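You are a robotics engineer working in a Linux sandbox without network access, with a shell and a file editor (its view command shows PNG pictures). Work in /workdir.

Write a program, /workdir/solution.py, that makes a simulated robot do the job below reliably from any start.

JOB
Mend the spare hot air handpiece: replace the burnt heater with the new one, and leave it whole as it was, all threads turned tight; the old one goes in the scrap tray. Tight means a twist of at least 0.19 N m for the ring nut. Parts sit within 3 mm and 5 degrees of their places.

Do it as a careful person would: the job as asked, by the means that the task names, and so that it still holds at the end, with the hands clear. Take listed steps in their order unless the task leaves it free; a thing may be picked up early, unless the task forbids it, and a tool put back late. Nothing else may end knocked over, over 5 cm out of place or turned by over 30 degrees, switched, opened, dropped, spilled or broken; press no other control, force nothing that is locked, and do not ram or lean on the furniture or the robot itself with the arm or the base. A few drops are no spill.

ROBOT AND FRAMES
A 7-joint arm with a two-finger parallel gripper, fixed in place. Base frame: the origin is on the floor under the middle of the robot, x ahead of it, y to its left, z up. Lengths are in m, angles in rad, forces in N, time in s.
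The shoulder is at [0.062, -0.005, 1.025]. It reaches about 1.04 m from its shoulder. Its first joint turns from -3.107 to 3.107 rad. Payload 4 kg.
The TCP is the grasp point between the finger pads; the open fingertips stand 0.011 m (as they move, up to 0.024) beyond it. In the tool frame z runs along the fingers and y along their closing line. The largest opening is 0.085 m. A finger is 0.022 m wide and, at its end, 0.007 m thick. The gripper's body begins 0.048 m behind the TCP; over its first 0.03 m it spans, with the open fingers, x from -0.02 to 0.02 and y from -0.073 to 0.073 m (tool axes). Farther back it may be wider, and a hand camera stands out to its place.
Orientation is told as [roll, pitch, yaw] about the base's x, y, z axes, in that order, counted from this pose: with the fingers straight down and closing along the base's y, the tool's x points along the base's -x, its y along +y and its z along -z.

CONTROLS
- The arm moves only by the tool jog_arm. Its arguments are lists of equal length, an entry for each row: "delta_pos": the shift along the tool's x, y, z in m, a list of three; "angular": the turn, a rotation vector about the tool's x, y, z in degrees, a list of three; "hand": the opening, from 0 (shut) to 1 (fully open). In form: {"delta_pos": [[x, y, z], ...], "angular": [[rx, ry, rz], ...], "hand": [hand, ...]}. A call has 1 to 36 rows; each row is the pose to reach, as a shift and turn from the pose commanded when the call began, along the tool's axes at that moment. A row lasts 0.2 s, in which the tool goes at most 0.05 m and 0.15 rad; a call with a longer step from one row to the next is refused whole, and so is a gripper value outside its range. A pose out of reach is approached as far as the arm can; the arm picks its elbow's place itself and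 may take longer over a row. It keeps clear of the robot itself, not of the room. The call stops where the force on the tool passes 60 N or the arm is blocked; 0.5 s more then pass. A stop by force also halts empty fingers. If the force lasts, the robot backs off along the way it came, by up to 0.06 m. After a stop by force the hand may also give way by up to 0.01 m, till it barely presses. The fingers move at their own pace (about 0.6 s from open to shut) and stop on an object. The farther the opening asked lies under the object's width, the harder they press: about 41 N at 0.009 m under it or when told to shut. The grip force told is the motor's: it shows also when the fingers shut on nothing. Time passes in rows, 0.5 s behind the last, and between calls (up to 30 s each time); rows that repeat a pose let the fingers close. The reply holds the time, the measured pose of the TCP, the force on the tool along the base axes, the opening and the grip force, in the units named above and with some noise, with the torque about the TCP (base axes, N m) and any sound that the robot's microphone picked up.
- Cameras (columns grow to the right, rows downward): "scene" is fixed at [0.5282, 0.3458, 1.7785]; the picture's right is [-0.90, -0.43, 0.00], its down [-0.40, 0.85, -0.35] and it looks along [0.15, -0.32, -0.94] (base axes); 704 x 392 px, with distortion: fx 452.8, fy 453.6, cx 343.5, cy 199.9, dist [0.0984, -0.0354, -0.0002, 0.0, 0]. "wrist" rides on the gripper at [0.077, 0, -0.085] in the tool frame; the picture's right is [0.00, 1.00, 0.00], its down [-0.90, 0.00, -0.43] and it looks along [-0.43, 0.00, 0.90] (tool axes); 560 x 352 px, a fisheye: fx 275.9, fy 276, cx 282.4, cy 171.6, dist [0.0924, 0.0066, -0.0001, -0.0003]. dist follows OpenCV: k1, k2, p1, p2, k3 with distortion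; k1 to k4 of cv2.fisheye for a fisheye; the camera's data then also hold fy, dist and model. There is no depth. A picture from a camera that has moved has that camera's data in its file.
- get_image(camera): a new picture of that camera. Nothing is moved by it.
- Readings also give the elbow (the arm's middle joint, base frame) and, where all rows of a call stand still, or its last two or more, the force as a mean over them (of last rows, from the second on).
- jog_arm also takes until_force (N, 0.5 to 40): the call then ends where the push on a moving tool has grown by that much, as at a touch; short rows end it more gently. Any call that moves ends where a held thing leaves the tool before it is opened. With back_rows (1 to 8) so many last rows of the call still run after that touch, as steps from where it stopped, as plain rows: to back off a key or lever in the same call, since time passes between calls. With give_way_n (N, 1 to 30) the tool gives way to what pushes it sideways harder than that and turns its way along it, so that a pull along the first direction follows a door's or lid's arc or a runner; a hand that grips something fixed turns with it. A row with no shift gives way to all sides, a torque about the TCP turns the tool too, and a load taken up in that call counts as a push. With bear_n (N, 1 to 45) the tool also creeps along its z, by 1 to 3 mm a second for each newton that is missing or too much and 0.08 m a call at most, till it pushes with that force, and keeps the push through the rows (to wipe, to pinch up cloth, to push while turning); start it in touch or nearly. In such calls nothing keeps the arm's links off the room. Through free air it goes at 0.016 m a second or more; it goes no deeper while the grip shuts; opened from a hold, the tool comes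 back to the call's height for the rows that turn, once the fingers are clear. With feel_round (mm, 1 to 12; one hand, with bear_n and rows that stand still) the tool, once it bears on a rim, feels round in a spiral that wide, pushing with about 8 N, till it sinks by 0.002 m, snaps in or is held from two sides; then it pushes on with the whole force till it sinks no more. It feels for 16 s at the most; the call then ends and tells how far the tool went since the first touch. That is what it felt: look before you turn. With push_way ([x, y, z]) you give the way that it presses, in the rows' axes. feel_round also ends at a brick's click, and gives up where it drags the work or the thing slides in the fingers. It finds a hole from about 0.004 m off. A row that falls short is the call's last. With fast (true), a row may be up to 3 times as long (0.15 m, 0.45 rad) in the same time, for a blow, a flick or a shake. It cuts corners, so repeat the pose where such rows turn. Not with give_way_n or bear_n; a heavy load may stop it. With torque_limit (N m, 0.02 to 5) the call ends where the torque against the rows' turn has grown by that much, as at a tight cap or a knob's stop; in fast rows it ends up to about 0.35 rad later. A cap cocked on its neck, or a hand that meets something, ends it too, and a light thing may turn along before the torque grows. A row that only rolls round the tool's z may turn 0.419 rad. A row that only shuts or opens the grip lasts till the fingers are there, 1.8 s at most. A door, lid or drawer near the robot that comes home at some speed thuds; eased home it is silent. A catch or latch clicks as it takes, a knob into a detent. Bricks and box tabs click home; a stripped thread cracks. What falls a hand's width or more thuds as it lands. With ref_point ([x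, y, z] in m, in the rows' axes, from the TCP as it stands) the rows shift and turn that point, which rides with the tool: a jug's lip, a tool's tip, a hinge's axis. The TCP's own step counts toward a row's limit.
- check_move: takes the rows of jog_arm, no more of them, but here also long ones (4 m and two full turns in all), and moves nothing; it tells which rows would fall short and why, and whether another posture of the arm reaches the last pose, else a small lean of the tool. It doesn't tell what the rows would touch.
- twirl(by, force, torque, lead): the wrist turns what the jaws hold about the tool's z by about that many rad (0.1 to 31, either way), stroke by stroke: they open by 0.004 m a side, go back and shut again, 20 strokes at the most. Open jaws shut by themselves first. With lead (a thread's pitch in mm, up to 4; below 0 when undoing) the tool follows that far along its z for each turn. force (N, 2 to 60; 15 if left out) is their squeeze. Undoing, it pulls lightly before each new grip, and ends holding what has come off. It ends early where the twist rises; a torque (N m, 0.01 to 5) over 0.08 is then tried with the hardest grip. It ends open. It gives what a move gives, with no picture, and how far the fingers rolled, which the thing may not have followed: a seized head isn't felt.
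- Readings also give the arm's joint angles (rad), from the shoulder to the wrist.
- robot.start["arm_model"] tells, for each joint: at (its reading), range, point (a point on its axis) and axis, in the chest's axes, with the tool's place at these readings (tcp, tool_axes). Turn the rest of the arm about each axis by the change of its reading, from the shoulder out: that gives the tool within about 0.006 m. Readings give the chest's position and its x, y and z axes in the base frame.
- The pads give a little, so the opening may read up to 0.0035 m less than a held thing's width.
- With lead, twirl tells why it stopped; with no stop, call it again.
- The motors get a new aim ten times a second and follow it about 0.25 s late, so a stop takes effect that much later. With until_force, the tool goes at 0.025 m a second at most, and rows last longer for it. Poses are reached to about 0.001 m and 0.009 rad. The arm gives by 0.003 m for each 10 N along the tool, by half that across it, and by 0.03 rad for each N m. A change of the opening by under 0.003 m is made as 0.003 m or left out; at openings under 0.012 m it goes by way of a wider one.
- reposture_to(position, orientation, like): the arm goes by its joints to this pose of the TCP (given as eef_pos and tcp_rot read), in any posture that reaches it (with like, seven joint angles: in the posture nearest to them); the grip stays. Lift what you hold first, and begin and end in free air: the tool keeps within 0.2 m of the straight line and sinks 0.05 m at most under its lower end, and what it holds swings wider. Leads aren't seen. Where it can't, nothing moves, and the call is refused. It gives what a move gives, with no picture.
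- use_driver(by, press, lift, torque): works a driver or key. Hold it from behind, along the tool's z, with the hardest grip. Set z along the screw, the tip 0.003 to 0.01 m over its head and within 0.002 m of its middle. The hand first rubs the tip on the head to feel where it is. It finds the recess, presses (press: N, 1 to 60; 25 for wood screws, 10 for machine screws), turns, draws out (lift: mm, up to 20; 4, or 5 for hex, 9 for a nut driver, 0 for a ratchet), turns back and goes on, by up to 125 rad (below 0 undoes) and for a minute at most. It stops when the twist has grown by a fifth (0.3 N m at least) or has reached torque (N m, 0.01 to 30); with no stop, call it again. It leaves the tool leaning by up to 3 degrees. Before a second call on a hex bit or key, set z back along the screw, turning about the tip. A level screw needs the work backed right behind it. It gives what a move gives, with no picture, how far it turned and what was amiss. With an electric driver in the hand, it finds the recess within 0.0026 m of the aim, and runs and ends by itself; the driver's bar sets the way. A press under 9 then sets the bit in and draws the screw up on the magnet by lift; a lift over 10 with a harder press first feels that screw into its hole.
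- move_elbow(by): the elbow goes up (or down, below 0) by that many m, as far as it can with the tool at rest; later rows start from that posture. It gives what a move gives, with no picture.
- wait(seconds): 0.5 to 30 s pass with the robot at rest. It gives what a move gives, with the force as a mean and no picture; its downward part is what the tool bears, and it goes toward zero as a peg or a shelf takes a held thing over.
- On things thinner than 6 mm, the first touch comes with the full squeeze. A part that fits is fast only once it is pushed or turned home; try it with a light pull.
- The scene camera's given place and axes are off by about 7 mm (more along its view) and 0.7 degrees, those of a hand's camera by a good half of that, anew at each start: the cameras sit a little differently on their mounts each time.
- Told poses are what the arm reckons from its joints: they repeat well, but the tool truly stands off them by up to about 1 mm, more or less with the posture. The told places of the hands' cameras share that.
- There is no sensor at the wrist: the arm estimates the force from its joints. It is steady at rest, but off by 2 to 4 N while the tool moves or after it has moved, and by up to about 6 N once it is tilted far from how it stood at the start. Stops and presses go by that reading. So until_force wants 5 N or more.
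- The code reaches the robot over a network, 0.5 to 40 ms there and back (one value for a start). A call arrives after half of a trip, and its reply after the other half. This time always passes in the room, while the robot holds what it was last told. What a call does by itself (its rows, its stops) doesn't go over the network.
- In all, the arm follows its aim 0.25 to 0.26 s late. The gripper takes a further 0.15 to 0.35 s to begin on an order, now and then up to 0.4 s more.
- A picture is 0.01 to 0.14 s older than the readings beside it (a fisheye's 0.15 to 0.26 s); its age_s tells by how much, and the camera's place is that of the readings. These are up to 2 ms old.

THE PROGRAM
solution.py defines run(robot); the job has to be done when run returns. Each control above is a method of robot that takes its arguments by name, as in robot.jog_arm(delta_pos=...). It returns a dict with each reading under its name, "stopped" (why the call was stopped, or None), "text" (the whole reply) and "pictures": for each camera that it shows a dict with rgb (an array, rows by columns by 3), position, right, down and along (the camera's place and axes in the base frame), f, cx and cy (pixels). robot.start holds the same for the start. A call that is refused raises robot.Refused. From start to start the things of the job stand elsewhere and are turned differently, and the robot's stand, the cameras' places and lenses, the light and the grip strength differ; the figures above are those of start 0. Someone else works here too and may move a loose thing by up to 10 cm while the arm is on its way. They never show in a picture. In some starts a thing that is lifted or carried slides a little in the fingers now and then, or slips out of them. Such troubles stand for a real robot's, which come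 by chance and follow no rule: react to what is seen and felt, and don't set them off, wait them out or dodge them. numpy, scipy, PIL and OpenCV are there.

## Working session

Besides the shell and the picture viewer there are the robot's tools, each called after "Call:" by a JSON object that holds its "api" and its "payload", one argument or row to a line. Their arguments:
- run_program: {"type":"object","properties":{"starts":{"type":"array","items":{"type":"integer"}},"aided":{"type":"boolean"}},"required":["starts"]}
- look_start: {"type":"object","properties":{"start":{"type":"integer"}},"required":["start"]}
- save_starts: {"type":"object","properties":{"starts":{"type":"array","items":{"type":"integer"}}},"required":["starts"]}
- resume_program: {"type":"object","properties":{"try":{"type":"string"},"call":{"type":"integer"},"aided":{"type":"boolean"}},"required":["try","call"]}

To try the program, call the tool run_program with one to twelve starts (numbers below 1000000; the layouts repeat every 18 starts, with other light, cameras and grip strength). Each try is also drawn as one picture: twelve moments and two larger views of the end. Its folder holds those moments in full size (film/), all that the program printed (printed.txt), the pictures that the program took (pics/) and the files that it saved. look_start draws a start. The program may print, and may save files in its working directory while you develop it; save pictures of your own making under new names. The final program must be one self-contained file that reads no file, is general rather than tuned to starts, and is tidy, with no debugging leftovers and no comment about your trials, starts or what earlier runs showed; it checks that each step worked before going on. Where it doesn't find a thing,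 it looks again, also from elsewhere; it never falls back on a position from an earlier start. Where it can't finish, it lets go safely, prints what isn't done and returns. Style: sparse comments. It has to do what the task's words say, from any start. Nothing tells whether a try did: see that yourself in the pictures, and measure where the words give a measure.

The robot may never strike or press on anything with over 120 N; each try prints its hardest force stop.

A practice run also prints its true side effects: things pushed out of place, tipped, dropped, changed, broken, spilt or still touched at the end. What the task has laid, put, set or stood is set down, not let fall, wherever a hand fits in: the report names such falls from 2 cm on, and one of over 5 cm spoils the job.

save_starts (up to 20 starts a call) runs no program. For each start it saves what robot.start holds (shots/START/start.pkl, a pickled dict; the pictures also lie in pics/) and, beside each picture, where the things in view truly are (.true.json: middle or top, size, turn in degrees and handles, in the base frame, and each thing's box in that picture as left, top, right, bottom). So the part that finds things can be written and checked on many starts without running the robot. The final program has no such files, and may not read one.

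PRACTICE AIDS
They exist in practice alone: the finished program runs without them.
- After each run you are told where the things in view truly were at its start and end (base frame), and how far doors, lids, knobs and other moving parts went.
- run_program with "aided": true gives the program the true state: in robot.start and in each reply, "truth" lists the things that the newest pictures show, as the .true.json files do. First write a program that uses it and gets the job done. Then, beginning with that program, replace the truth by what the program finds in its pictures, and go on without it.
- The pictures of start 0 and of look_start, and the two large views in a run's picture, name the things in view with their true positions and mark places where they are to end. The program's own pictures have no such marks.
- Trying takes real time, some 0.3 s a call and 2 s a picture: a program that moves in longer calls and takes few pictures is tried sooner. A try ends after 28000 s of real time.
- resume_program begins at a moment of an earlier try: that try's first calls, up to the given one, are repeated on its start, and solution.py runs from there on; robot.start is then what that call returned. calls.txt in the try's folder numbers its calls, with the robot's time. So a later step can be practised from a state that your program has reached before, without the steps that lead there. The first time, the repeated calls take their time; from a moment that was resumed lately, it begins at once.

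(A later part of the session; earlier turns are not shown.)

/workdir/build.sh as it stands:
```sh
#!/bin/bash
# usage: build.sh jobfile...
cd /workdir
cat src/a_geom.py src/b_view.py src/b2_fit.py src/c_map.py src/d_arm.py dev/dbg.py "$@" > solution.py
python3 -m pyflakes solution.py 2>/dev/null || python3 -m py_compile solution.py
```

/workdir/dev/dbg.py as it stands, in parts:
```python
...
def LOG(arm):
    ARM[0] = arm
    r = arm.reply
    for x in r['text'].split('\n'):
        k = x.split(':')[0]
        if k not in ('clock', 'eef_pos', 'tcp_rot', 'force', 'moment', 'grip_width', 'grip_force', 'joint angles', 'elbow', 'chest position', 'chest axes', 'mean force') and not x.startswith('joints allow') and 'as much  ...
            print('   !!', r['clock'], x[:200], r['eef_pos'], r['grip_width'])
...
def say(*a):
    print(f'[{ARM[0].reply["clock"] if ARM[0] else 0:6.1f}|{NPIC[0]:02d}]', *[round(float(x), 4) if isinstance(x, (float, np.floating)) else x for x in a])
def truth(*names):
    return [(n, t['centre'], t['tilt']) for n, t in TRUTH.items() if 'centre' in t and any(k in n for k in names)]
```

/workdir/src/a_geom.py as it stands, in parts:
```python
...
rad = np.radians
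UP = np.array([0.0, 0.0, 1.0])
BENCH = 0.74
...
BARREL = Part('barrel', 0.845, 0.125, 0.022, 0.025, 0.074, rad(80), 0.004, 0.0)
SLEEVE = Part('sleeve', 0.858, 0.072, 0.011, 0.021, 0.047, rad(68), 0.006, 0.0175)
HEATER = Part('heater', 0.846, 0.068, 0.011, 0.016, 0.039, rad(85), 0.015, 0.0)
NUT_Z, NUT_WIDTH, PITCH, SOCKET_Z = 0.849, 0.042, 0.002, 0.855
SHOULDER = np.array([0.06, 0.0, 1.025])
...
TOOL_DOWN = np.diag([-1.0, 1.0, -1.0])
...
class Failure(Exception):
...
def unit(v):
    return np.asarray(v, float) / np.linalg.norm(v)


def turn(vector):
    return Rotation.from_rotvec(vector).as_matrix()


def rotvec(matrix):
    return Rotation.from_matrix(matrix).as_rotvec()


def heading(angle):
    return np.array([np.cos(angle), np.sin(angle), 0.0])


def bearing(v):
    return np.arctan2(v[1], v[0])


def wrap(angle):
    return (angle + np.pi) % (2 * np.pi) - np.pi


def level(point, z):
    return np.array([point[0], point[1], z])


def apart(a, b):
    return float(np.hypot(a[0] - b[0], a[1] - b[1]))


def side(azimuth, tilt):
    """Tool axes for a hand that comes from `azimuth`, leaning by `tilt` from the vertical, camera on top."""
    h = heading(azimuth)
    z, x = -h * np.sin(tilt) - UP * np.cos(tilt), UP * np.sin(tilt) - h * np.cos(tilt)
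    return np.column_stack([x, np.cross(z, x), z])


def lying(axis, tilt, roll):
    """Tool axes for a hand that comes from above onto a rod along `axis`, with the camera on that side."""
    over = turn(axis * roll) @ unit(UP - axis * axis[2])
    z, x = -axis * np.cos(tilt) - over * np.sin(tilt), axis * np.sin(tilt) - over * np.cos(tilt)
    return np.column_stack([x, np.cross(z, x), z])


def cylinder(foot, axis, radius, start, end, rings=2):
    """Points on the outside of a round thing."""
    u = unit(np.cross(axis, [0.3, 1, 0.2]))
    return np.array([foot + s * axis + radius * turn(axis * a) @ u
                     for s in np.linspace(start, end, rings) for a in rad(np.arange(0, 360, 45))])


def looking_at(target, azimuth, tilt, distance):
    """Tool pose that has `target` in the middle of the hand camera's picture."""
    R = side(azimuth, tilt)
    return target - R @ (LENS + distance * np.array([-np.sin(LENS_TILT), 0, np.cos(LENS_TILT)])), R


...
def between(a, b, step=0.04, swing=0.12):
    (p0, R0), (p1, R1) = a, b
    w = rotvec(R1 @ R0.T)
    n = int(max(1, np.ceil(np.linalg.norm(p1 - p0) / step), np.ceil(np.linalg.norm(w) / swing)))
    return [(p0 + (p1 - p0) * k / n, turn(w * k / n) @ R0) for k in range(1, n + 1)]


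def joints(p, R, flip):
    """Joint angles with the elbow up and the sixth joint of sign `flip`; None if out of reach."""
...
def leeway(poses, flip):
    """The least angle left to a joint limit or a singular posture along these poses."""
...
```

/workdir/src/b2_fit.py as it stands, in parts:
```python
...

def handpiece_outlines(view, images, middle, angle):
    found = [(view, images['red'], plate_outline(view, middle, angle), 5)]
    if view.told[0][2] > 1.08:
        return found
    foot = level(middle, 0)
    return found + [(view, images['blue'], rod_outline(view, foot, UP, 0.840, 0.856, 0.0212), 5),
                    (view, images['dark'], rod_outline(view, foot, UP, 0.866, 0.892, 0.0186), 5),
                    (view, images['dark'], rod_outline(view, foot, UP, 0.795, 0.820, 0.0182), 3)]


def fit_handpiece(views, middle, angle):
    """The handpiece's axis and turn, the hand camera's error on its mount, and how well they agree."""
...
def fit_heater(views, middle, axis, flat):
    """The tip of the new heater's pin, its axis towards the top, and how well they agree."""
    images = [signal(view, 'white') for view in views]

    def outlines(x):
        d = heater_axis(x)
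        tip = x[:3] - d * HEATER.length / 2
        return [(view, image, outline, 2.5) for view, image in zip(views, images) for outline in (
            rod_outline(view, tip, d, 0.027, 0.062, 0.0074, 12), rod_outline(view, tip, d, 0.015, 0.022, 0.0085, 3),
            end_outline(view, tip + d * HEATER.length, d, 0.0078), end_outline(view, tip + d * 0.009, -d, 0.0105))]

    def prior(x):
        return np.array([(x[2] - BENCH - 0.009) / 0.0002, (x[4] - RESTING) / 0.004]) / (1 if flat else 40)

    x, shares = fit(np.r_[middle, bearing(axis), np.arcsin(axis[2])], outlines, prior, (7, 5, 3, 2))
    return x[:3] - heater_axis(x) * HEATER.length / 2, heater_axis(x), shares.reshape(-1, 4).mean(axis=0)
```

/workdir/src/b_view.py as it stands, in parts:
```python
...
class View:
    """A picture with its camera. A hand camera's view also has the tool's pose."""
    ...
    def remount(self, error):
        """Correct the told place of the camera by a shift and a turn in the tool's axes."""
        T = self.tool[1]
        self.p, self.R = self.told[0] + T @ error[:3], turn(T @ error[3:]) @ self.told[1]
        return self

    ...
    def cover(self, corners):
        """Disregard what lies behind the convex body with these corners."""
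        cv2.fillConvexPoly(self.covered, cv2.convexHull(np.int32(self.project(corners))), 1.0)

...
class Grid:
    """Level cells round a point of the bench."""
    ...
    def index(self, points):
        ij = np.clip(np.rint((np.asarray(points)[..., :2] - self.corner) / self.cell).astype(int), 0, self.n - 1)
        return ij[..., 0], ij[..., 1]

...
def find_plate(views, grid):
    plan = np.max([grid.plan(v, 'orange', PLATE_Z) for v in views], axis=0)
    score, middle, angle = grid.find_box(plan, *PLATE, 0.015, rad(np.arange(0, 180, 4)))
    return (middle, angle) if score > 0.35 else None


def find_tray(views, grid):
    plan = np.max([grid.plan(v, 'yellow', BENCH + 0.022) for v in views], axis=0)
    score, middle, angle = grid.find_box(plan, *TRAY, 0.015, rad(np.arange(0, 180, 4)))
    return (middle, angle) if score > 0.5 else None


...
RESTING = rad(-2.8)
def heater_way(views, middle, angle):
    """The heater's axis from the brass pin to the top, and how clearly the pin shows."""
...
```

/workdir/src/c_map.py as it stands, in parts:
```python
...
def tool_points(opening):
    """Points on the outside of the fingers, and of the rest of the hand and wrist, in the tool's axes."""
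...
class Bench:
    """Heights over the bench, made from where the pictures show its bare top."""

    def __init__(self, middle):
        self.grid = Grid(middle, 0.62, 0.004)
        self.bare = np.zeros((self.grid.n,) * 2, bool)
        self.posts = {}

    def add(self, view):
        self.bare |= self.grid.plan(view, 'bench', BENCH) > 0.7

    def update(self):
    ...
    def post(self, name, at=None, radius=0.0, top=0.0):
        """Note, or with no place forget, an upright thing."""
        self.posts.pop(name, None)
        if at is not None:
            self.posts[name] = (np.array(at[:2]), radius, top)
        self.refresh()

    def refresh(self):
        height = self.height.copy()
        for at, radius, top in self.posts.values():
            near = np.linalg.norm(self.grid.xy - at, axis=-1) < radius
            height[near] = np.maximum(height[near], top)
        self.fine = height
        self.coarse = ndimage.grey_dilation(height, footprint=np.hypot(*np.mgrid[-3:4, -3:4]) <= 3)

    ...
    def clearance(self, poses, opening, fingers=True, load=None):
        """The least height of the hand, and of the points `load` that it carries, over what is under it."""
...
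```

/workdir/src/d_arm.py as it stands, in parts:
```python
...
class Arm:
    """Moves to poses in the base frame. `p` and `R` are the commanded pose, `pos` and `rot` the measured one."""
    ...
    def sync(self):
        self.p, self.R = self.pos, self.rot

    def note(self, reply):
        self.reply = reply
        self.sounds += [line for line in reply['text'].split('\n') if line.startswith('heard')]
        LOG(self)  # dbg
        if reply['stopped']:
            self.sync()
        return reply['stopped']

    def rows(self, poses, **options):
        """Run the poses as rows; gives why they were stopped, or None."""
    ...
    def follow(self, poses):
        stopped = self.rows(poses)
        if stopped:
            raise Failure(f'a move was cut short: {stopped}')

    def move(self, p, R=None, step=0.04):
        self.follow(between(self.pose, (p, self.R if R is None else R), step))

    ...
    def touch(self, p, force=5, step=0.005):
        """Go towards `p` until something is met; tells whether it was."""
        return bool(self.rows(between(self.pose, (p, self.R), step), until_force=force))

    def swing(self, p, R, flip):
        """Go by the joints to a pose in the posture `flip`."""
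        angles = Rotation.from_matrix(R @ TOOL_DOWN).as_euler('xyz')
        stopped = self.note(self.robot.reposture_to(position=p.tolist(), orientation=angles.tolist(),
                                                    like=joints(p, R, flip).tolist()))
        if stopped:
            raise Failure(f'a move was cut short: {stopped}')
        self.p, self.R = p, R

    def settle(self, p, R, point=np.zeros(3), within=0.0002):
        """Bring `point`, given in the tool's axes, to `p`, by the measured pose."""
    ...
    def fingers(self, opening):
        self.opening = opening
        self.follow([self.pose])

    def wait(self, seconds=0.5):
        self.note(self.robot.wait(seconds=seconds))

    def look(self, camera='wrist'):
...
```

View /workdir/tmp/m2.png

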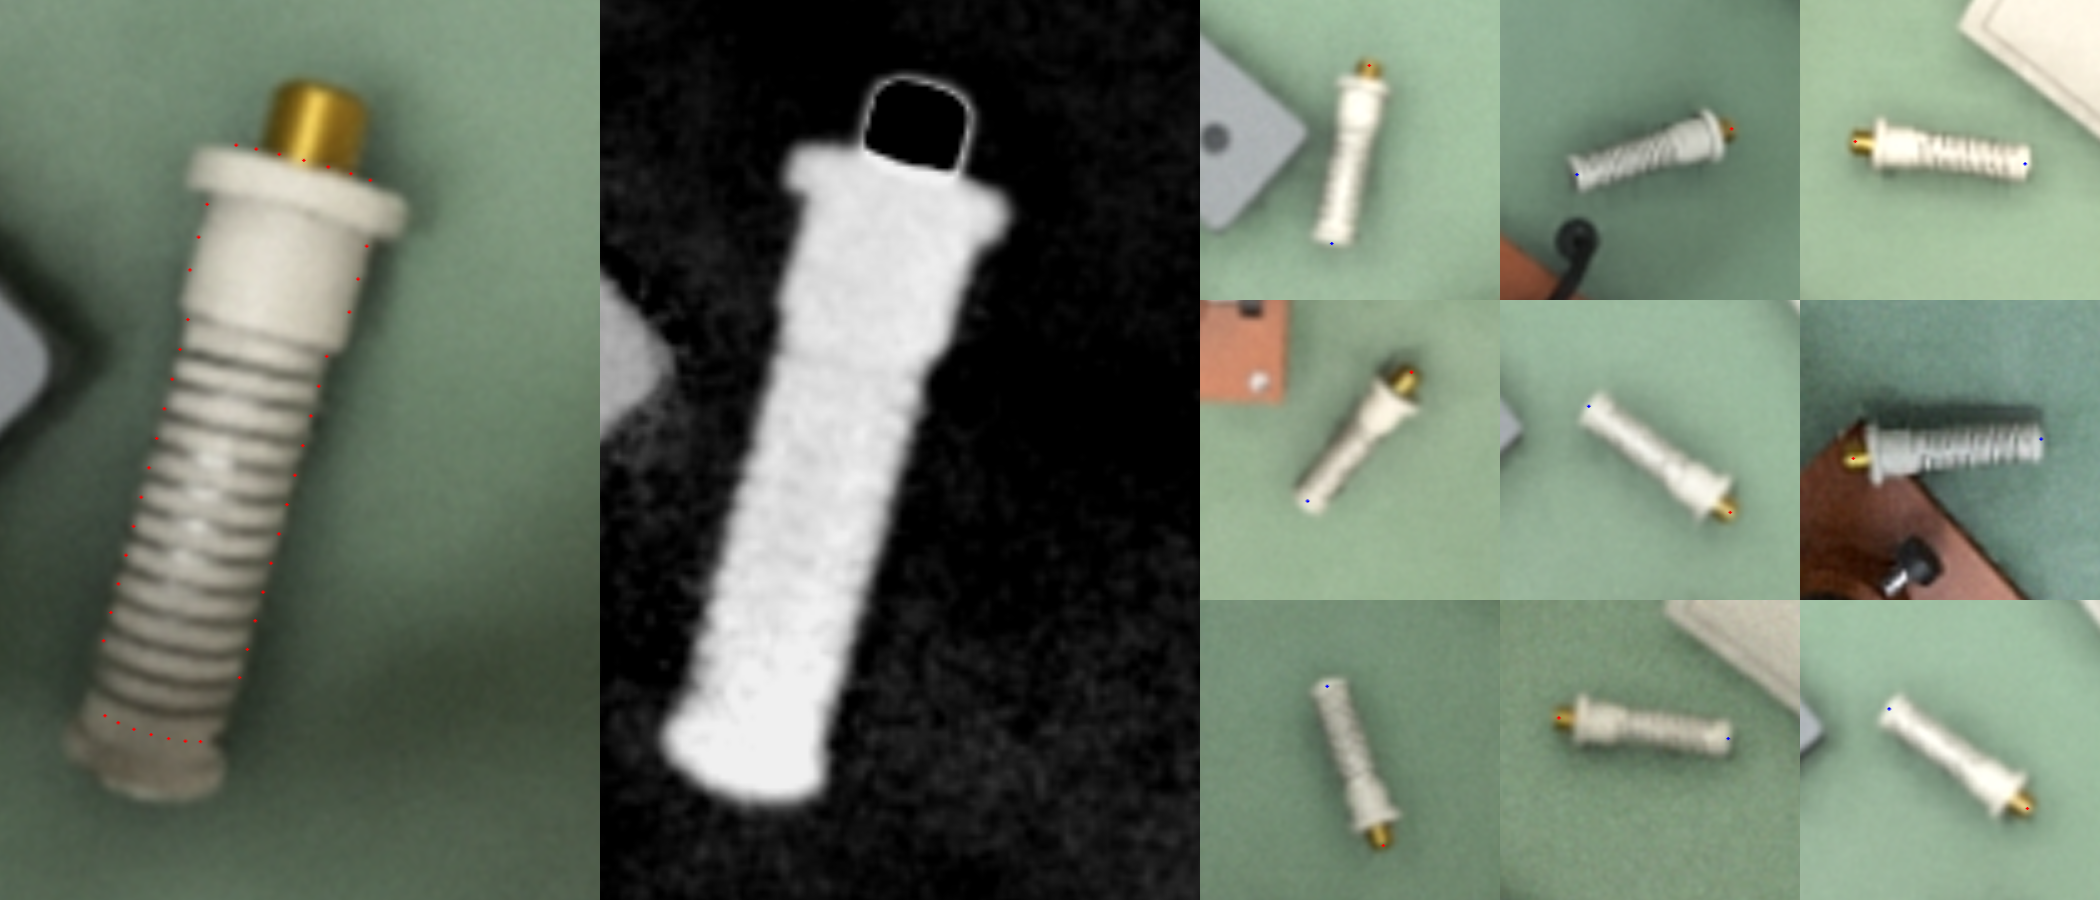

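```bash
cd /workdir && cat > src/e_job.py <<'EOF'


# ---------------------------------------------------------------- the job

class Hold:
    """A part in the fingers: its foot, and the way up along it, in the tool's axes."""

    def __init__(self, part, foot, axis):
        self.part, self.foot, self.axis = part, foot, axis

    @classmethod
    def planned(cls, part):
        axis = np.array([np.sin(part.tilt), 0, -np.cos(part.tilt)])
        return cls(part, part.reach * UP - part.grip * axis, axis)

    tilt = property(lambda self: np.arctan2(self.axis[0], -self.axis[2]))

    def upright(self, foot, azimuth):
        """The tool's pose when the part stands on `foot`."""
        R = side(azimuth, self.tilt)
        return foot - R @ self.foot, R

    def points(self):
        part = self.part
        return cylinder(self.foot, self.axis, part.radius, -0.01 if part is BARREL else 0, part.length, 5)


class Job:
    STAND_OFF = 0.07

    def __init__(self, robot):
        self.arm = Arm(robot)
        self.hold = None
        self.homes, self.parked = {}, {}

    # ------------------------------------------------------------ getting about

    def route(self, start, goal, flip):
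        """The lowest way up, across and down that is clear and within reach."""
        (p0, R0), (p1, R1) = start, goal
        load = self.hold.points() if self.hold else None
        for z in np.arange(min(p0[2], p1[2]), 1.2, 0.02):
            a, b = (level(p0, max(z, p0[2])), R0), (level(p1, max(z, p1[2])), R1)
            if self.bench.clearance([a] + between(a, b, 0.015), self.arm.opening, load=load) > 0.01:
                path = [pose for leg in ((start, a), (a, b), (b, goal)) for pose in between(*leg)]
                if leeway(path, flip) > -0.05:
                    return path
        return None

    def travel(self, p, R, flip):
        arm = self.arm
        path = self.route(arm.pose, (p, R), flip) if arm.flip == flip else None
        if path:
            return arm.follow(path)
        for radius, z in ((0.52, 1.13), (0.46, 1.16), (0.58, 1.13), (0.52, 1.2), (0.64, 1.13)):
            leave, arrive = [(level(SHOULDER + radius * heading(bearing(q - SHOULDER)), z), M) for q, M in (arm.pose, (p, R))]
            out, back = self.route(arm.pose, leave, arm.flip), self.route(arrive, (p, R), flip)
            if out and back:
                arm.follow(out)
                if arm.swing(*arrive, flip):
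                    return arm.follow(back)
        raise Failure('the arm finds no way to where it has to go')

    def stand_off(self, pose, by=STAND_OFF):
        p, R = pose
        return p - by * unit(level(R[:, 2], 0)), R

    # ------------------------------------------------------------ looking round

    def view_from(self, target, azimuth, tilt, distance, flip):
        self.travel(*looking_at(target, azimuth, tilt, distance), flip)
        return self.arm.look()

    def survey(self):
        arm = self.arm
        scene = View(arm.reply['pictures']['scene'])
        found = find_plate([scene], Grid([0.5, 0], 0.75, 0.005))
        if found is None:
            raise Failure('the handpiece is not to be seen')
        middle = found[0]
        az = bearing(middle - SHOULDER)
        out, left = heading(az), heading(az + np.pi / 2)
        self.bench = Bench(middle)
        self.bench.assume(middle)
        views = [self.view_from(middle + 0.07 * left + 0.02 * out, az + np.pi, rad(25), 0.43, 1),
                 self.view_from(middle - 0.03 * left - 0.09 * out, az + rad(130), rad(5), 0.42, 1)]
        closer = find_plate(views, Grid(middle, 0.15, 0.002))
        if closer is None:
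            raise Failure('the handpiece is not to be seen')
        self.map(scene, found[0], views, closer[0])
        views += [self.view_from(level(closer[0], z), az + rad(turned), rad(tilt), distance, -1)
                  for z, turned, tilt, distance in ((0.84, 125, 65, 0.26), (0.86, 105, 70, 0.19), (0.86, 150, 70, 0.19))]
        self.middle, self.angle, arm.mount, agreement = fit_handpiece(views, *closer)
        say('handpiece', self.middle, arm.mount, agreement, truth('nut', 'new heater', 'tray'))  # dbg
        if agreement < 0.55:
            raise Failure('the handpiece does not look as expected')
        self.map(scene, found[0], [view.remount(arm.mount) for view in views], self.middle)
        self.ahead = bearing(self.middle - SHOULDER)
        self.work = self.ahead + rad(125)
        self.heater = self.spot_heater(views[:2] + [scene])
        self.tray = find_tray(views[:2] + [scene], Grid(self.middle, 0.45, 0.004))
        say('heater', self.heater, 'tray', self.tray)  # dbg

    def map(self, scene, plate, views, middle):
        scene.p = scene.told[0] + middle - plate
        self.bench = Bench(middle)
        for view in views + [scene]:
            view.cover(cylinder(middle, UP, 0.03 if view is scene else 0.022, 0.02, 0.23))
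            self.bench.add(view)
        self.bench.update()
        self.bench.post('clamp', middle, 0.062, 0.78)
        self.bench.post('handpiece', middle, 0.024, 0.975)

    def spot_heater(self, views, near=None, within=0.45):
        grid = Grid(self.middle if near is None else near, within, 0.002 if within > 0.15 else 0.001)
        bench = self.bench
        allowed = ((bench.height < BENCH + 0.04) & (bench.from_edge > 0))[bench.grid.index(grid.xy)]
        score, middle, angle, view = max((spot_heater(view, grid, allowed) + (view,) for view in views),
                                         key=lambda found: found[0] - 0.2 * (found[3].tool is None))
        if score < 0.45:
            return None
        axis, _ = heater_way([view], middle, angle)
        return middle - 0.004 * axis, axis

    # ------------------------------------------------------------ the ring nut

    def at_nut(self, azimuth, z):
        R = side(azimuth, rad(65))
        return level(self.middle, z) - 0.004 * R[:, 2], R

    def nut_arc(self):
        """The azimuths between which the hand can go round the nut."""
        def fits(azimuth):
            pose = self.at_nut(azimuth, NUT_Z)
            return leeway([pose, self.stand_off(pose)], -1) > 0.06 and self.bench.clearance([pose], 0.06, False) > 0

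        self.bench.post('handpiece')
        low = high = self.work
        for _ in range(20):
            if high - low < rad(89) and fits(high + rad(5)):
                high += rad(5)
            if high - low < rad(89) and fits(low - rad(5)):
                low -= rad(5)
        self.bench.post('handpiece', self.middle, 0.024, 0.975)
        if high - low < rad(29):
            raise Failure('the hand has no room to turn the ring nut')
        return low, high

    def round_nut(self, start, end, z, rise=0.0):
        n = int(np.ceil(abs(end - start) / 0.12))
        return [self.at_nut(start + (end - start) * k / n, z + rise * k / n) for k in range(1, n + 1)]

    def reach_nut(self, azimuth, z):
        self.arm.fingers(0.066)
        pose = self.at_nut(azimuth, z)
        self.travel(*self.stand_off(pose), -1)
        self.arm.move(*pose, step=0.02)

    def grip_nut(self, opening):
        arm = self.arm
        arm.fingers(opening)
        if abs(arm.width - NUT_WIDTH) > 0.004:
            raise Failure('the fingers did not close on the ring nut')

    def undo_nut(self):
        arm = self.arm
        low, high = self.arc = self.nut_arc()
        say('arc', np.degrees(low - self.ahead), np.degrees(high - self.ahead))  # dbg
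        rise = PITCH * (high - low) / (2 * np.pi)
        self.reach_nut(low, NUT_Z)
        self.undone, z, lines = 0.0, NUT_Z, []
        while True:
            self.grip_nut(0.0)
            lines.append((arm.pos, arm.rot))
            arm.follow(self.round_nut(low, high, z, rise))
            arm.wait()
            lines.append((arm.pos, arm.rot))
            self.undone, z = self.undone + high - low, min(z + rise, NUT_Z + 0.007)
            if self.undone > 4 * np.pi:
                before = arm.pos[2]
                arm.shift(0.005 * UP)
                risen = arm.pos[2] - before
                arm.shift(-0.005 * UP)
                say('undone', self.undone / 2 / np.pi, 'risen', risen, arm.reply['grip_force'])  # dbg
                if risen > 0.0035:
                    break
            if self.undone > 12 * np.pi:
                raise Failure('the ring nut does not come off')
            arm.fingers(0.06)
            if len(lines) in (2, 4, 8):
                self.centre_on(lines[-4:])
            arm.follow(self.round_nut(high, low, z))
        arm.fingers(0.066)
        self.centre_on(lines[-8:])
        self.nut_top = z
        arm.move(*self.stand_off(arm.pose), step=0.02)

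    def centre_on(self, grips):
        """Closed fingers draw the hand's middle plane onto the axis, so the axis is where these planes meet."""
        across = np.array([R[:2, 1] for _, R in grips])
        offsets = [R[:, 1] @ (p - level(self.middle, p[2])) for p, R in grips]
        shift = np.linalg.solve(across.T @ across + 0.05 * np.eye(2), across.T @ offsets)
        self.middle = self.middle + level(shift, 0)
        say('centre', self.middle, shift * 1000, (offsets - across @ shift) * 1000)  # dbg

    def do_up_nut(self):
        arm = self.arm
        low, high = self.arc
        fall = PITCH * (high - low) / (2 * np.pi)
        z, done = self.nut_top, 0.0
        self.reach_nut(high, z)
        self.grip_nut(0.0)
        squeeze = 0.0 if arm.reply['grip_force'] < 30 else NUT_WIDTH - 0.004
        while done < self.undone + 3 * np.pi:
            self.grip_nut(squeeze)
            bias = 0.002 if done < np.pi else 0.0005
            arm.move(*self.at_nut(high, z - bias))
            stopped = arm.rows(self.round_nut(high, low, z - bias, -fall), torque_limit=0.55)
            at = high - wrap(high - bearing(-arm.rot[:, 2])) if stopped else low
            done, z = done + high - at, max(z - fall * (high - at) / (high - low), NUT_Z)
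            say('done', done / 2 / np.pi, stopped and 'stopped', arm.reply['moment'][2], np.degrees(rotvec(arm.rot @ arm.R.T)[2]), arm.reply['grip_force'], arm.pos[2])  # dbg
            if done > self.undone - 3 * np.pi / 2 and self.nut_holds(at, z):
                break
            arm.fingers(0.06)
            arm.follow(self.round_nut(bearing(-arm.R[:, 2]), bearing(-arm.R[:, 2]) + wrap(high - bearing(-arm.R[:, 2])), z))
        else:
            raise Failure('the ring nut does not come tight')
        arm.fingers(0.066)
        arm.move(*self.stand_off(arm.pose), step=0.02)

    def nut_holds(self, azimuth, z):
        """Whether the nut withstands the twist of a few more degrees, told by the moment and by the hand's lag."""
        arm = self.arm
        felt = []
        for k in (1, 2, 3, 4):
            arm.follow([self.at_nut(azimuth - rad(1.5 * k), z)] * 2)
            felt.append((arm.reply['moment'][2], np.degrees(rotvec(arm.rot @ arm.R.T)[2])))
        moment, lag = np.mean(felt[1:], axis=0)
        say('holds', np.array(felt).T.round(2).tolist())  # dbg
        return moment > 0.38 and lag > 0.75

    # ------------------------------------------------------------ upright parts

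    def close_on(self, part):
        arm = self.arm
        arm.fingers(part.width + 0.005)
        arm.fingers(part.squeeze)
        arm.wait()
        return abs(arm.width - part.width + 0.001) < 0.0035

    def take(self, part, foot, azimuth):
        """Take hold of a standing part from the side. Gives where its foot is, as the fingers tell."""
        arm, plan = self.arm, Hold.planned(part)
        pose = plan.upright(foot, azimuth)
        arm.fingers(0.06)
        self.travel(*self.stand_off(pose), -1)
        arm.look()  # dbg
        say('take', part.name, foot, truth(part.name))  # dbg
        arm.move(*pose, step=0.02)
        arm.settle(*pose, within=0.0004)
        if not self.close_on(part):
            raise Failure(f'the fingers did not close on the {part.name}')
        middle = arm.rot.T @ (foot + part.grip * UP - arm.pos) * [1, 0, 1]
        axis = unit(arm.rot.T @ UP * [1, 0, 1])
        self.hold = arm.dbg_hold = Hold(part, middle - part.grip * axis, axis)
        arm.look()  # dbg
        return level(arm.pos + arm.rot @ middle, foot[2])

    def foot(self):
        return self.arm.pos + self.arm.rot @ self.hold.foot

    def draw_off(self, part, clear):
        """Take a part from the handpiece and lift it till its foot is at the height `clear`."""
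        arm = self.arm
        self.homes[part] = home = self.take(part, level(self.middle, part.seat), self.work)
        say('home', part.name, (home - self.middle) * 1000, arm.width, arm.reply['grip_force'])  # dbg
        arm.move(*self.hold.upright(level(home, part.seat + 0.012), self.work), step=0.003)
        arm.move(*self.hold.upright(level(home, clear), self.work), step=0.008)
        arm.look()  # dbg
        say('lifted', truth(part.name), self.foot(), arm.width)  # dbg

    def parking_place(self):
        bench, hold = self.bench, self.hold
        room = bench.room()
        way = heading(self.work)
        places = []
        for xy in self.middle[:2] + np.mgrid[-0.26:0.261:0.02, -0.26:0.261:0.02].reshape(2, -1).T:
            spot, cell = level(xy, BENCH), bench.grid.index(xy)
            offset = spot - self.middle
            from_hand = np.linalg.norm(offset - way * np.clip(offset @ way, 0, 0.45))
            from_heater = apart(spot, self.heater[0]) if self.heater else 1.0
            if room[cell] > 0.04 and bench.from_edge[cell] > 0.05 and from_hand > 0.115 and from_heater > 0.11:
                places.append((min(room[cell], 0.07) + min(bench.from_edge[cell], 0.11) + 0.6 * min(from_heater, 0.2)
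                               - 0.45 * np.linalg.norm(offset), spot))
        for _, spot in sorted(places, key=lambda place: -place[0]):
            for turned in (125, 115, 135, 105, 145, 95):
                azimuth = bearing(spot - SHOULDER) + rad(turned)
                pose = hold.upright(spot, azimuth)
                poses = [pose, self.stand_off(pose, 0.035), self.stand_off(pose)]
                if (leeway(poses, -1) > 0.12 and bench.clearance(poses, 0.06) > 0.002
                        and self.route(self.arm.pose, (pose[0] + 0.025 * UP, pose[1]), -1)):
                    return spot, azimuth
        raise Failure(f'there is no free place for the {hold.part.name}')

    def let_go(self):
        arm = self.arm
        arm.fingers(self.hold.part.width + 0.006)
        self.hold = arm.dbg_hold = None
        arm.fingers(0.06)
        arm.move(*self.stand_off(arm.pose), step=0.02)

    def lower(self, z, force=5):
        """Lower the held part's foot to the height `z`, or till it really rests on something."""
        arm = self.arm
        while arm.touch(arm.p + (z - self.foot()[2]) * UP, force):
            before = arm.pos[2]
            arm.shift(-0.0015 * UP)
            if before - arm.pos[2] < 0.0009:
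                arm.shift(0.0015 * UP)
                return True
            if self.foot()[2] < z + 0.001:
                break
        return False

    def park(self):
        arm, hold = self.arm, self.hold
        spot, azimuth = self.parking_place()
        say('park', spot, np.degrees(azimuth - bearing(spot - SHOULDER)))  # dbg
        self.travel(*hold.upright(spot + 0.025 * UP, azimuth), -1)
        arm.look()  # dbg
        say('over', truth(hold.part.name), self.foot(), arm.width)  # dbg
        arm.settle(spot + 0.013 * UP, side(azimuth, hold.tilt), hold.foot, 0.001)
        self.lower(BENCH - 0.008)
        arm.shift(0.0012 * UP)
        foot = self.foot()
        say('stands', foot, arm.reply['force'])  # dbg
        self.let_go()
        self.parked[hold.part] = (foot, azimuth)
        self.bench.post(hold.part.name, foot, hold.part.radius + 0.002, BENCH + hold.part.length)
        arm.look()  # dbg
        say('parked', truth(hold.part.name))  # dbg

    def thread_on(self, home, rim, past):
        """Feel for the way over or into something at the height `rim`, till the foot is `past` that by so much."""
        arm, hold = self.arm, self.hold
        R = side(self.work, hold.tilt)
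        out, left = heading(self.work), heading(self.work + np.pi / 2)
        offsets = sorted(((i, j) for i in range(-5, 6) for j in range(-2, 3)), key=lambda o: np.hypot(o[0], 2.1 * o[1]))
        z = rim + 0.004
        for i, j in offsets[:35]:
            spot = home + 0.001 * (i * out + 0.9 * j * left)
            arm.settle(level(spot, z), R, hold.foot)
            blocked = self.lower(rim - past)
            say('hop', i, j, blocked, (self.foot() - level(home, rim)) * 1000, arm.reply['force'])  # dbg
            if not blocked:
                return self.foot()
            z = self.foot()[2] + 0.0025
            arm.shift((z - self.foot()[2] + 0.001) * UP)
        raise Failure(f'the {hold.part.name} does not go in')

    def put_back(self, part, rim, past):
        arm = self.arm
        self.take(part, *self.parked.pop(part))
        self.bench.post(part.name)
        arm.shift(0.02 * UP, 0.008)
        self.travel(*self.hold.upright(level(self.homes[part], rim + 0.028), self.work), -1)
        arm.look()  # dbg
        say('over', truth(part.name), self.foot(), arm.width)  # dbg
        foot = self.thread_on(self.homes[part], rim, past)
        arm.settle(foot, side(self.work, self.hold.tilt), self.hold.foot)
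        blocked = self.lower(part.seat - 0.005)
        say('down', blocked, (self.foot() - self.homes[part]) * 1000, arm.reply['force'])  # dbg
        if self.foot()[2] > part.seat + 0.002:
            raise Failure(f'the {part.name} sticks')
        arm.shift(0.001 * UP)
        self.let_go()
        arm.look()  # dbg
        say('back', truth(''))  # dbg

    # ------------------------------------------------------------ heaters

    def lying_poses(self, middle, directions):
        """Ways to lay the held heater down with its middle there: the fewer degrees off level, the earlier."""
        hold = self.hold
        for slope, roll in sorted(((s, r) for s in (0, 6, 12, 18) for r in (0, -8, 8)), key=lambda o: np.hypot(*o)):
            for angle in directions:
                axis = turn(heading(angle - np.pi / 2) * (RESTING + rad(slope))) @ heading(angle)
                R = lying(axis, hold.tilt, rad(roll))
                yield middle - R @ (hold.foot + hold.axis * HEATER.length / 2), R

    def lay(self, middle, directions):
        arm = self.arm
        for p, R in self.lying_poses(middle + 0.009 * UP, directions):
            poses = [(p + h * UP, R) for h in (0, 0.03, 0.06)]
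            if leeway(poses, 1) > 0.06 and self.bench.clearance(poses, 0.03, False) > 0:
                break
        else:
            raise Failure('the heater cannot be laid down')
        self.travel(*poses[-1], 1)
        arm.look()  # dbg
        say('lay', truth('heater', 'tray'), self.foot(), arm.width)  # dbg
        arm.move(p + 0.014 * UP, step=0.015)
        self.lower(self.foot()[2] - 0.024)
        arm.shift(0.002 * UP)
        say('laid', arm.pos - p)  # dbg
        arm.fingers(0.03)
        self.hold = arm.dbg_hold = None
        arm.move(p + 0.06 * UP, step=0.015)
        arm.look()  # dbg
        say('laid', truth('heater', 'tray'))  # dbg

    def scrap_old_heater(self):
        self.draw_off(HEATER, SOCKET_Z + 0.02)
        self.bench.post('handpiece', self.middle, 0.022, SOCKET_Z + 0.002)
        scene = self.arm.look('scene')  # dbg
        middle, angle = self.tray
        inward = bearing(SHOULDER - middle)
        self.lay(level(middle, BENCH + 0.004), sorted(inward + rad(np.arange(-180, 180, 15)), key=lambda a: abs(wrap(a - inward)) + 2 * abs(np.sin(a - angle))))

    def heater_grips(self, tip, axis):
        """Poses for taking the lying heater, the best first, and whether it can go from each into the socket."""
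        options = [(tilt, roll, along) for tilt in (85, 80, 90, 75, 70, 95, 65, 100, 105, 110, 115)
                   for roll in (0, -5, 5, -10, 10, -15, 15, -20, 20) for along in (0.041, 0.047, 0.053, 0.035, 0.058, 0.028)]
        def direct(o):
            return o[0] <= 95 and abs(o[1]) <= 10 and 0.034 < o[2] < 0.055
        tips = tool_points(0.028)[0]
        for o in sorted(options, key=lambda o: abs(o[0] - 85) + 2 * abs(o[1]) + 600 * abs(o[2] - 0.041) + 100 * (not direct(o))):
            R = lying(axis, rad(o[0]), rad(o[1]))
            p = tip + o[2] * axis - 0.012 * R[:, 2]
            lowest = min((tool_points(w)[0] @ R[2]).min() for w in (0.015, 0.028)) + p[2]
            p = p + R[:, 2] * max(0, BENCH + 0.0012 - lowest) / R[2, 2]
            poses = [(p - h * R[:, 2], R) for h in (0, 0.03, 0.06)]
            if leeway(poses, 1) > 0 and self.bench.clearance(poses, 0.028, False) > 0:
                yield poses[0], direct(o), o

    def pick_heater(self):
        arm = self.arm
        middle, axis = self.heater
        tip = middle - axis * HEATER.length / 2
        arm.fingers(0.06)
        (p, R), direct, o = next(self.heater_grips(tip, axis))
        self.travel(p - 0.06 * R[:, 2], R, 1)
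        view = arm.look()
        middle, axis = self.spot_heater([view], middle, 0.13)
        tip, axis, shares = fit_heater([view], middle, axis, True)
        (p, R), direct, o = next(self.heater_grips(tip, axis))
        say('heater', tip + axis * 0.034, axis, shares, direct, o, truth('new heater'))  # dbg
        arm.move(p - 0.05 * R[:, 2], R)
        arm.look()  # dbg
        arm.fingers(0.028)
        arm.settle(p - 0.024 * R[:, 2], R, within=0.0005)
        touched = arm.touch(arm.p + 0.024 * R[:, 2], 7)
        say('at heater', touched, (arm.pos - p) * 1000, arm.reply['force'])  # dbg
        arm.settle(p, R, within=0.0004)
        if not self.close_on(HEATER):
            raise Failure('the fingers did not close on the new heater')
        self.hold = arm.dbg_hold = Hold(HEATER, arm.rot.T @ (tip - arm.pos) * [1, 0, 1], unit(arm.rot.T @ axis * [1, 0, 1]))
        arm.look()  # dbg
        arm.shift(-0.06 * R[:, 2], 0.012)
        arm.look()  # dbg
        say('picked', truth('new heater'), self.foot() + arm.rot @ self.hold.axis * 0.034, arm.width, self.hold.foot, np.degrees(self.hold.tilt))  # dbg

    def plug_heater(self):
        arm, home = self.arm, self.homes[HEATER]
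        self.travel(*self.hold.upright(level(home, SOCKET_Z + 0.022), self.work), -1)
        arm.look()  # dbg
        say('over', truth('new heater'), self.foot(), arm.width)  # dbg
        foot = self.thread_on(home, SOCKET_Z, 0.0055)
        arm.settle(foot, side(self.work, self.hold.tilt), self.hold.foot)
        arm.touch(arm.p - 0.03 * UP, 24, 0.002)
        say('pressed', (self.foot() - home) * 1000, arm.reply['force'])  # dbg
        arm.wait()
        say('pressed', (self.foot() - home) * 1000, arm.reply['force'])  # dbg
        arm.sync()
        self.let_go()
        self.bench.post('handpiece', self.middle, 0.022, HEATER.seat + HEATER.length)
        arm.look()  # dbg
        say('plugged', truth('heater'))  # dbg

    def do(self):
        self.survey()
        self.undo_nut()
        self.draw_off(BARREL, 0.955)
        self.bench.post('handpiece', self.middle, 0.022, 0.931)
        self.park()
        self.draw_off(SLEEVE, 0.928)
        self.bench.post('handpiece', self.middle, 0.022, 0.915)
        self.park()
        self.scrap_old_heater()
        self.pick_heater()
        self.plug_heater()
        self.put_back(SLEEVE, 0.914, 0.008)
        self.bench.post('handpiece', self.middle, 0.022, 0.931)
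        self.put_back(BARREL, 0.930, 0.015)
        self.bench.post('handpiece', self.middle, 0.024, 0.975)
        self.do_up_nut()
        self.view_from(level(self.middle, 0.84), self.work, rad(65), 0.26, -1)
        say('end', truth(''))  # dbg


def run(robot):
    try:
        Job(robot).do()
    except Failure as failure:
        print('Not done:', failure)
EOF
python3 - <<'EOF'
s=open('/workdir/src/c_map.py').read()
s=s.replace('''    def add(self, view):''','''    def assume(self, middle):
        """Before anything is known, keep above all that may stand on the bench."""
        self.height = np.full(self.bare.shape, 0.985)
        self.refresh()

    def add(self, view):''')
open('/workdir/src/c_map.py','w').write(s)
s=open('/workdir/src/d_arm.py').read()
s=s.replace('''        """Go by the joints to a pose in the posture `flip`."""
        angles = Rotation.from_matrix(R @ TOOL_DOWN).as_euler('xyz')
        stopped = self.note(self.robot.reposture_to(position=p.tolist(), orientation=angles.tolist(),
                                                    like=joints(p, R, flip).tolist()))
        if stopped:
            raise Failure(f'a move was cut short: {stopped}')
        self.p, self.R = p, R
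''','''        """Go by the joints to a pose in the posture `flip`; tells whether the arm could."""
        angles = Rotation.from_matrix(R @ TOOL_DOWN).as_euler('xyz')
        try:
            stopped = self.note(self.robot.reposture_to(position=p.tolist(), orientation=angles.tolist(),
                                                        like=joints(p, R, flip).tolist()))
        except self.robot.Refused:
            say('swing refused', p, flip)  # dbg
            return False
        if stopped:
            raise Failure(f'a move was cut short: {stopped}')
        say('swing', p, flip, (self.pos - p) * 1000, np.array(self.reply['joint angles']), joints(p, R, flip))  # dbg
        self.p, self.R = p, R
        return self.flip == flip
''')
open('/workdir/src/d_arm.py','w').write(s)
EOF
./build.sh src/e_job.py
```

```text
(no output)
```

Call:
{"api": "run_program", "payload": {
  "starts": [2],
  "aided": true
}}

```text
start 2: the program crashed; ended at 216 s after 123 calls; force stops 0; side effects: hw barrel is still touched; picture: runs/018_start2/film.png
truly, at the start (base frame, m): steel barrel middle [0.63, -0.057, 0.896], turned -135.0 degrees; heat guard middle [0.63, -0.057, 0.879], turned -135.0 degrees; new heater middle [0.667, 0.019, 0.749], turned 49.0 degrees; ring nut middle [0.63, -0.057, 0.849], turned -135.0 degrees; air nozzle middle [0.63, -0.057, 0.953], turned -135.0 degrees; scrap top [0.659, 0.164, 0.744], turned -118.0 degrees
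truly, at the end (base frame, m): steel barrel middle [0.631, -0.057, 0.896], turned -135.0 degrees; heat guard middle [0.63, -0.057, 0.885], turned -91.0 degrees; new heater middle [0.667, 0.019, 0.749], turned 49.0 degrees; ring nut middle [0.63, -0.057, 0.855], turned -91.0 degrees; air nozzle middle [0.631, -0.057, 0.953], turned -135.0 degrees; scrap top [0.659, 0.164, 0.744], turned -118.0 degrees; leaflet middle [0.816, -0.202, 0.873], turned -126.0 degrees; heater stand middle [0.786, 0.07, 0.748], turned -135.0 degrees; scrap tray middle [0.659, 0.164, 0.755], turned -118.0 degrees
.667, 0.019, 0.749], 93), ('ring nut', [0.63, -0.057, 0.849], 0), ('scrap tray', [0.659, 0.164, 0.755], 0)]
[  37.0|05] heater (array([0.6669, 0.022 , 0.7492]), array([ 0.642 , -0.7651, -0.0488])) tray (array([0.6614, 0.1589, 0.74  ]), np.float64(1.117010721276371))
[  37.0|05] arc 85.0 160.0
[  51.5|05] centre [ 0.6295 -0.0573  0.74  ] [ 0.1104 -0.1931] [-0.0095  0.0088]
[  61.0|05] centre [ 0.6295 -0.0572  0.74  ] [-0.0752  0.0785] [-0.0979  0.0464  0.1028 -0.0492]
[  82.0|05] centre [ 0.6296 -0.0572  0.74  ] [ 0.1719 -0.0281] [-0.0746 -0.0609  0.0657  0.0607]
[ 146.4|05] undone 2.0833 risen 0.0 26.8
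[ 157.1|05] undone 2.2917 risen 0.0001 26.7
[ 167.9|05] undone 2.5 risen 0.0 27.0
[ 178.9|05] undone 2.7083 risen 0.0 26.8
[ 189.7|05] undone 2.9167 risen 0.0 26.7
[ 200.4|05] undone 3.125 risen 0.0054 26.8
[ 201.6|05] centre [ 0.6296 -0.0572  0.74  ] [-0.0412 -0.0259] [-0.172  -0.2179  0.0015 -0.0125  0.1105  0.0485  0.0613  0.1834]
[ 207.5|06] take barrel [ 0.6296 -0.0572  0.845 ] [('steel barrel', [0.63, -0.057, 0.896], 0)]
Traceback (most recent call last):
  File "solution.py", line 1154, in run
    Job(robot).do()
    ~~~~~~~~~~~~~^^
  File "solution.py", line 1134, in do
    self.draw_off(BARREL, 0.955)
    ~~~~~~~~~~~~~^^^^^^^^^^^^^^^
  File "solution.py", line 926, in draw_off
    self.homes[part] = home = self.take(part, level(self.middle, part.seat), self.work)
                              ~~~~~~~~~^^^^^^^^^^^^^^^^^^^^^^^^^^^^^^^^^^^^^^^^^^^^^^^^
  File "solution.py", line 917, in take
    arm.look()  # dbg
    ~~~~~~~~^^
  File "solution.py", line 625, in look
    SAVE(self, reply, picture)  # dbg
    ~~~~^^^^^^^^^^^^^^^^^^^^^^
  File "solution.py", line 647, in SAVE
    pickle.dump({'pic': picture, 'pos': arm.pos, 'rot': arm.rot, 'truth': dict(TRUTH), 'mount': arm.mount, 'width': arm.width, 'clock': arm.reply['clock'], 'hold': getattr(arm, 'dbg_hold', None)}, open(f'{NPIC[0]:02d}_{name}.pkl', 'wb'))
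    ~~~~~~~~~~~^^^^^^^^^^^^^^^^^^^^^^^^^^^^^^^^^^^^^^^^^^^^^^^^^^^^^^^^^^^^^^^^^^^^^^^^^^^^^^^^^^^^^^^^^^^^^^^^^^^^^^^^^^^^^^^^^^^^^^^^^^^^^^^^^^^^^^^^^^^^^^^^^^^^^^^^^^^^^^^^^^^^^^^^^^^^^^^^^^^^^^^^^^^^^^^^^^^^^^^^^^^^^^^^^^^^^^^^^^^^^^
_pickle.PicklingError: Can't pickle <class '<run_path>.Hold'>: import of module '<run_path>' failed
```

```bash
cd /workdir && sed -i "s/'hold': getattr(arm, 'dbg_hold', None)/'hold': (lambda h: h and (h.part.name, h.foot, h.axis))(getattr(arm, 'dbg_hold', None))/" dev/dbg.py && ./build.sh src/e_job.py
```

```text
(no output)
```

Call:
{"api": "run_program", "payload": {
  "starts": [2],
  "aided": true
}}

```text
start 2: the program ran to its end; ended at 281 s after 198 calls; force stops 0; side effects: hw burnt is still touched; picture: runs/019_start2/film.png
truly, at the start (base frame, m): steel barrel middle [0.63, -0.057, 0.896], turned -135.0 degrees; heat guard middle [0.63, -0.057, 0.879], turned -135.0 degrees; new heater middle [0.667, 0.019, 0.749], turned 49.0 degrees; ring nut middle [0.63, -0.057, 0.849], turned -135.0 degrees; air nozzle middle [0.63, -0.057, 0.953], turned -135.0 degrees; scrap top [0.659, 0.164, 0.744], turned -118.0 degrees
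truly, at the end (base frame, m): air guide middle [0.49, -0.057, 0.805], turned -137.0 degrees; heat guard middle [0.53, -0.137, 0.783], turned -101.0 degrees; new heater middle [0.667, 0.019, 0.749], turned 49.0 degrees; ring nut middle [0.531, -0.137, 0.752], turned -101.0 degrees; air nozzle middle [0.531, -0.137, 0.848], turned -146.0 degrees; burnt heater middle [0.586, -0.054, 1.193], turned -135.0 degrees; scrap top [0.659, 0.164, 0.744], turned -118.0 degrees
 0.74  ]), np.float64(1.117010721276371))
[  37.0|05] arc 85.0 160.0
[  53.0|05] centre [ 0.6297 -0.0571  0.74  ] [0.1235 0.3888] [ 0.003  -0.0209]
[  62.7|05] centre [ 0.6295 -0.0572  0.74  ] [-0.1745 -0.091 ] [-0.1512 -0.1786  0.157   0.1847]
[  81.1|05] centre [ 0.6296 -0.0572  0.74  ] [ 0.0389 -0.0545] [-0.0697  0.1393  0.0666 -0.1369]
[ 141.0|05] undone 2.0833 risen 0.0 26.1
[ 151.7|05] undone 2.2917 risen 0.0 26.2
[ 162.5|05] undone 2.5 risen 0.0 26.4
[ 173.5|05] undone 2.7083 risen 0.0 26.8
[ 184.2|05] undone 2.9167 risen 0.0001 26.6
[ 195.2|05] undone 3.125 risen 0.0046 26.6
[ 196.3|05] centre [ 0.6296 -0.0573  0.74  ] [ 0.0363 -0.0667] [ 0.1804 -0.0262 -0.0079 -0.1903  0.0015  0.0215 -0.1761  0.1971]
[ 201.7|06] take barrel [ 0.6296 -0.0573  0.845 ] [('steel barrel', [0.63, -0.057, 0.896], 0)]
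[ 211.4|07] home barrel [ -0.339  -0.189 105.   ] 0.024 26.0
[ 217.0|08] lifted [('steel barrel', [0.629, -0.058, 1.005], 0)] [ 0.6284 -0.0577  0.9542] 0.024
[ 217.0|08] park [ 0.5296 -0.1373  0.74  ] 125.0
[ 220.9|09] over [('steel barrel', [0.53, -0.137, 0.815], 0)] [ 0.5294 -0.1375  0.7646] 0.024
[ 225.3|09] stands [ 0.5295 -0.1376  0.741 ] [-1.2, 1.3, -0.7]
[ 230.1|10] parked [('steel barrel', [0.531, -0.137, 0.791], 0)]
[ 233.5|11] take sleeve [ 0.6296 -0.0573  0.858 ] [('mica sleeve', [0.63, -0.057, 0.89], 0)]
[ 239.6|12] home sleeve [ -0.1809  -0.1022 118.    ] 0.02 17.4
[ 244.0|13] lifted [('mica sleeve', [0.63, -0.057, 0.959], 0)] [ 0.6289 -0.0577  0.9275] 0.02
[ 244.0|13] park [ 0.4896 -0.0573  0.74  ] 125.0
[ 247.6|14] over [('mica sleeve', [0.49, -0.057, 0.796], 0)] [ 0.4889 -0.0572  0.7651] 0.02
[ 252.1|14] stands [ 0.4892 -0.0568  0.7413] [-2.0, 0.2, 0.9]
[ 256.4|15] parked [('mica sleeve', [0.49, -0.057, 0.771], 0)]
[ 260.1|16] take heater [ 0.6296 -0.0573  0.846 ] [('new heater', [0.667, 0.019, 0.749], 93), ('burnt heater', [0.63, -0.057, 0.88], 0), ('heater stand', [0.786, 0.07, 0.748], 0)]
[ 269.4|17] home heater [ -0.1091  -0.0605 106.    ] 0.0157 26.6
   !! 270.7 heard: pop [0.6222, -0.0449, 0.8982] 0.0157
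[ 272.8|18] lifted [('new heater', [0.667, 0.019, 0.749], 93), ('burnt heater', [0.63, -0.057, 0.908], 0), ('heater stand', [0.786, 0.07, 0.748], 0)] [ 0.6295 -0.0578  0.8747] 0.0157
[ 276.0|19] swing refused [0.5639 0.1286 1.13  ] 1
[ 277.4|19] swing refused [0.5057 0.1137 1.16  ] 1
[ 279.1|19] swing refused [0.622  0.1434 1.13  ] 1
[ 280.6|19] swing refused [0.5639 0.1286 1.2   ] 1
Not done: the arm finds no way to where it has to go
```

```bash
cd /workdir; tail -n +14 runs/019_start2/printed.txt | cut -c1-330
```

```text
[ 195.2|05] undone 3.125 risen 0.0046 26.6
[ 196.3|05] centre [ 0.6296 -0.0573  0.74  ] [ 0.0363 -0.0667] [ 0.1804 -0.0262 -0.0079 -0.1903  0.0015  0.0215 -0.1761  0.1971]
[ 201.7|06] take barrel [ 0.6296 -0.0573  0.845 ] [('steel barrel', [0.63, -0.057, 0.896], 0)]
[ 211.4|07] home barrel [ -0.339  -0.189 105.   ] 0.024 26.0
[ 217.0|08] lifted [('steel barrel', [0.629, -0.058, 1.005], 0)] [ 0.6284 -0.0577  0.9542] 0.024
[ 217.0|08] park [ 0.5296 -0.1373  0.74  ] 125.0
[ 220.9|09] over [('steel barrel', [0.53, -0.137, 0.815], 0)] [ 0.5294 -0.1375  0.7646] 0.024
[ 225.3|09] stands [ 0.5295 -0.1376  0.741 ] [-1.2, 1.3, -0.7]
[ 230.1|10] parked [('steel barrel', [0.531, -0.137, 0.791], 0)]
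[ 233.5|11] take sleeve [ 0.6296 -0.0573  0.858 ] [('mica sleeve', [0.63, -0.057, 0.89], 0)]
[ 239.6|12] home sleeve [ -0.1809  -0.1022 118.    ] 0.02 17.4
[ 244.0|13] lifted [('mica sleeve', [0.63, -0.057, 0.959], 0)] [ 0.6289 -0.0577  0.9275] 0.02
[ 244.0|13] park [ 0.4896 -0.0573  0.74  ] 125.0
[ 247.6|14] over [('mica sleeve', [0.49, -0.057, 0.796], 0)] [ 0.4889 -0.0572  0.7651] 0.02
[ 252.1|14] stands [ 0.4892 -0.0568  0.7413] [-2.0, 0.2, 0.9]
[ 256.4|15] parked [('mica sleeve', [0.49, -0.057, 0.771], 0)]
[ 260.1|16] take heater [ 0.6296 -0.0573  0.846 ] [('new heater', [0.667, 0.019, 0.749], 93), ('burnt heater', [0.63, -0.057, 0.88], 0), ('heater stand', [0.786, 0.07, 0.748], 0)]
[ 269.4|17] home heater [ -0.1091  -0.0605 106.    ] 0.0157 26.6
   !! 270.7 heard: pop [0.6222, -0.0449, 0.8982] 0.0157
[ 272.8|18] lifted [('new heater', [0.667, 0.019, 0.749], 93), ('burnt heater', [0.63, -0.057, 0.908], 0), ('heater stand', [0.786, 0.07, 0.748], 0)] [ 0.6295 -0.0578  0.8747] 0.0157
[ 276.0|19] swing refused [0.5639 0.1286 1.13  ] 1
[ 277.4|19] swing refused [0.5057 0.1137 1.16  ] 1
[ 279.1|19] swing refused [0.622  0.1434 1.13  ] 1
[ 280.6|19] swing refused [0.5639 0.1286 1.2   ] 1
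Not done: the arm finds no way to where it has to go
```

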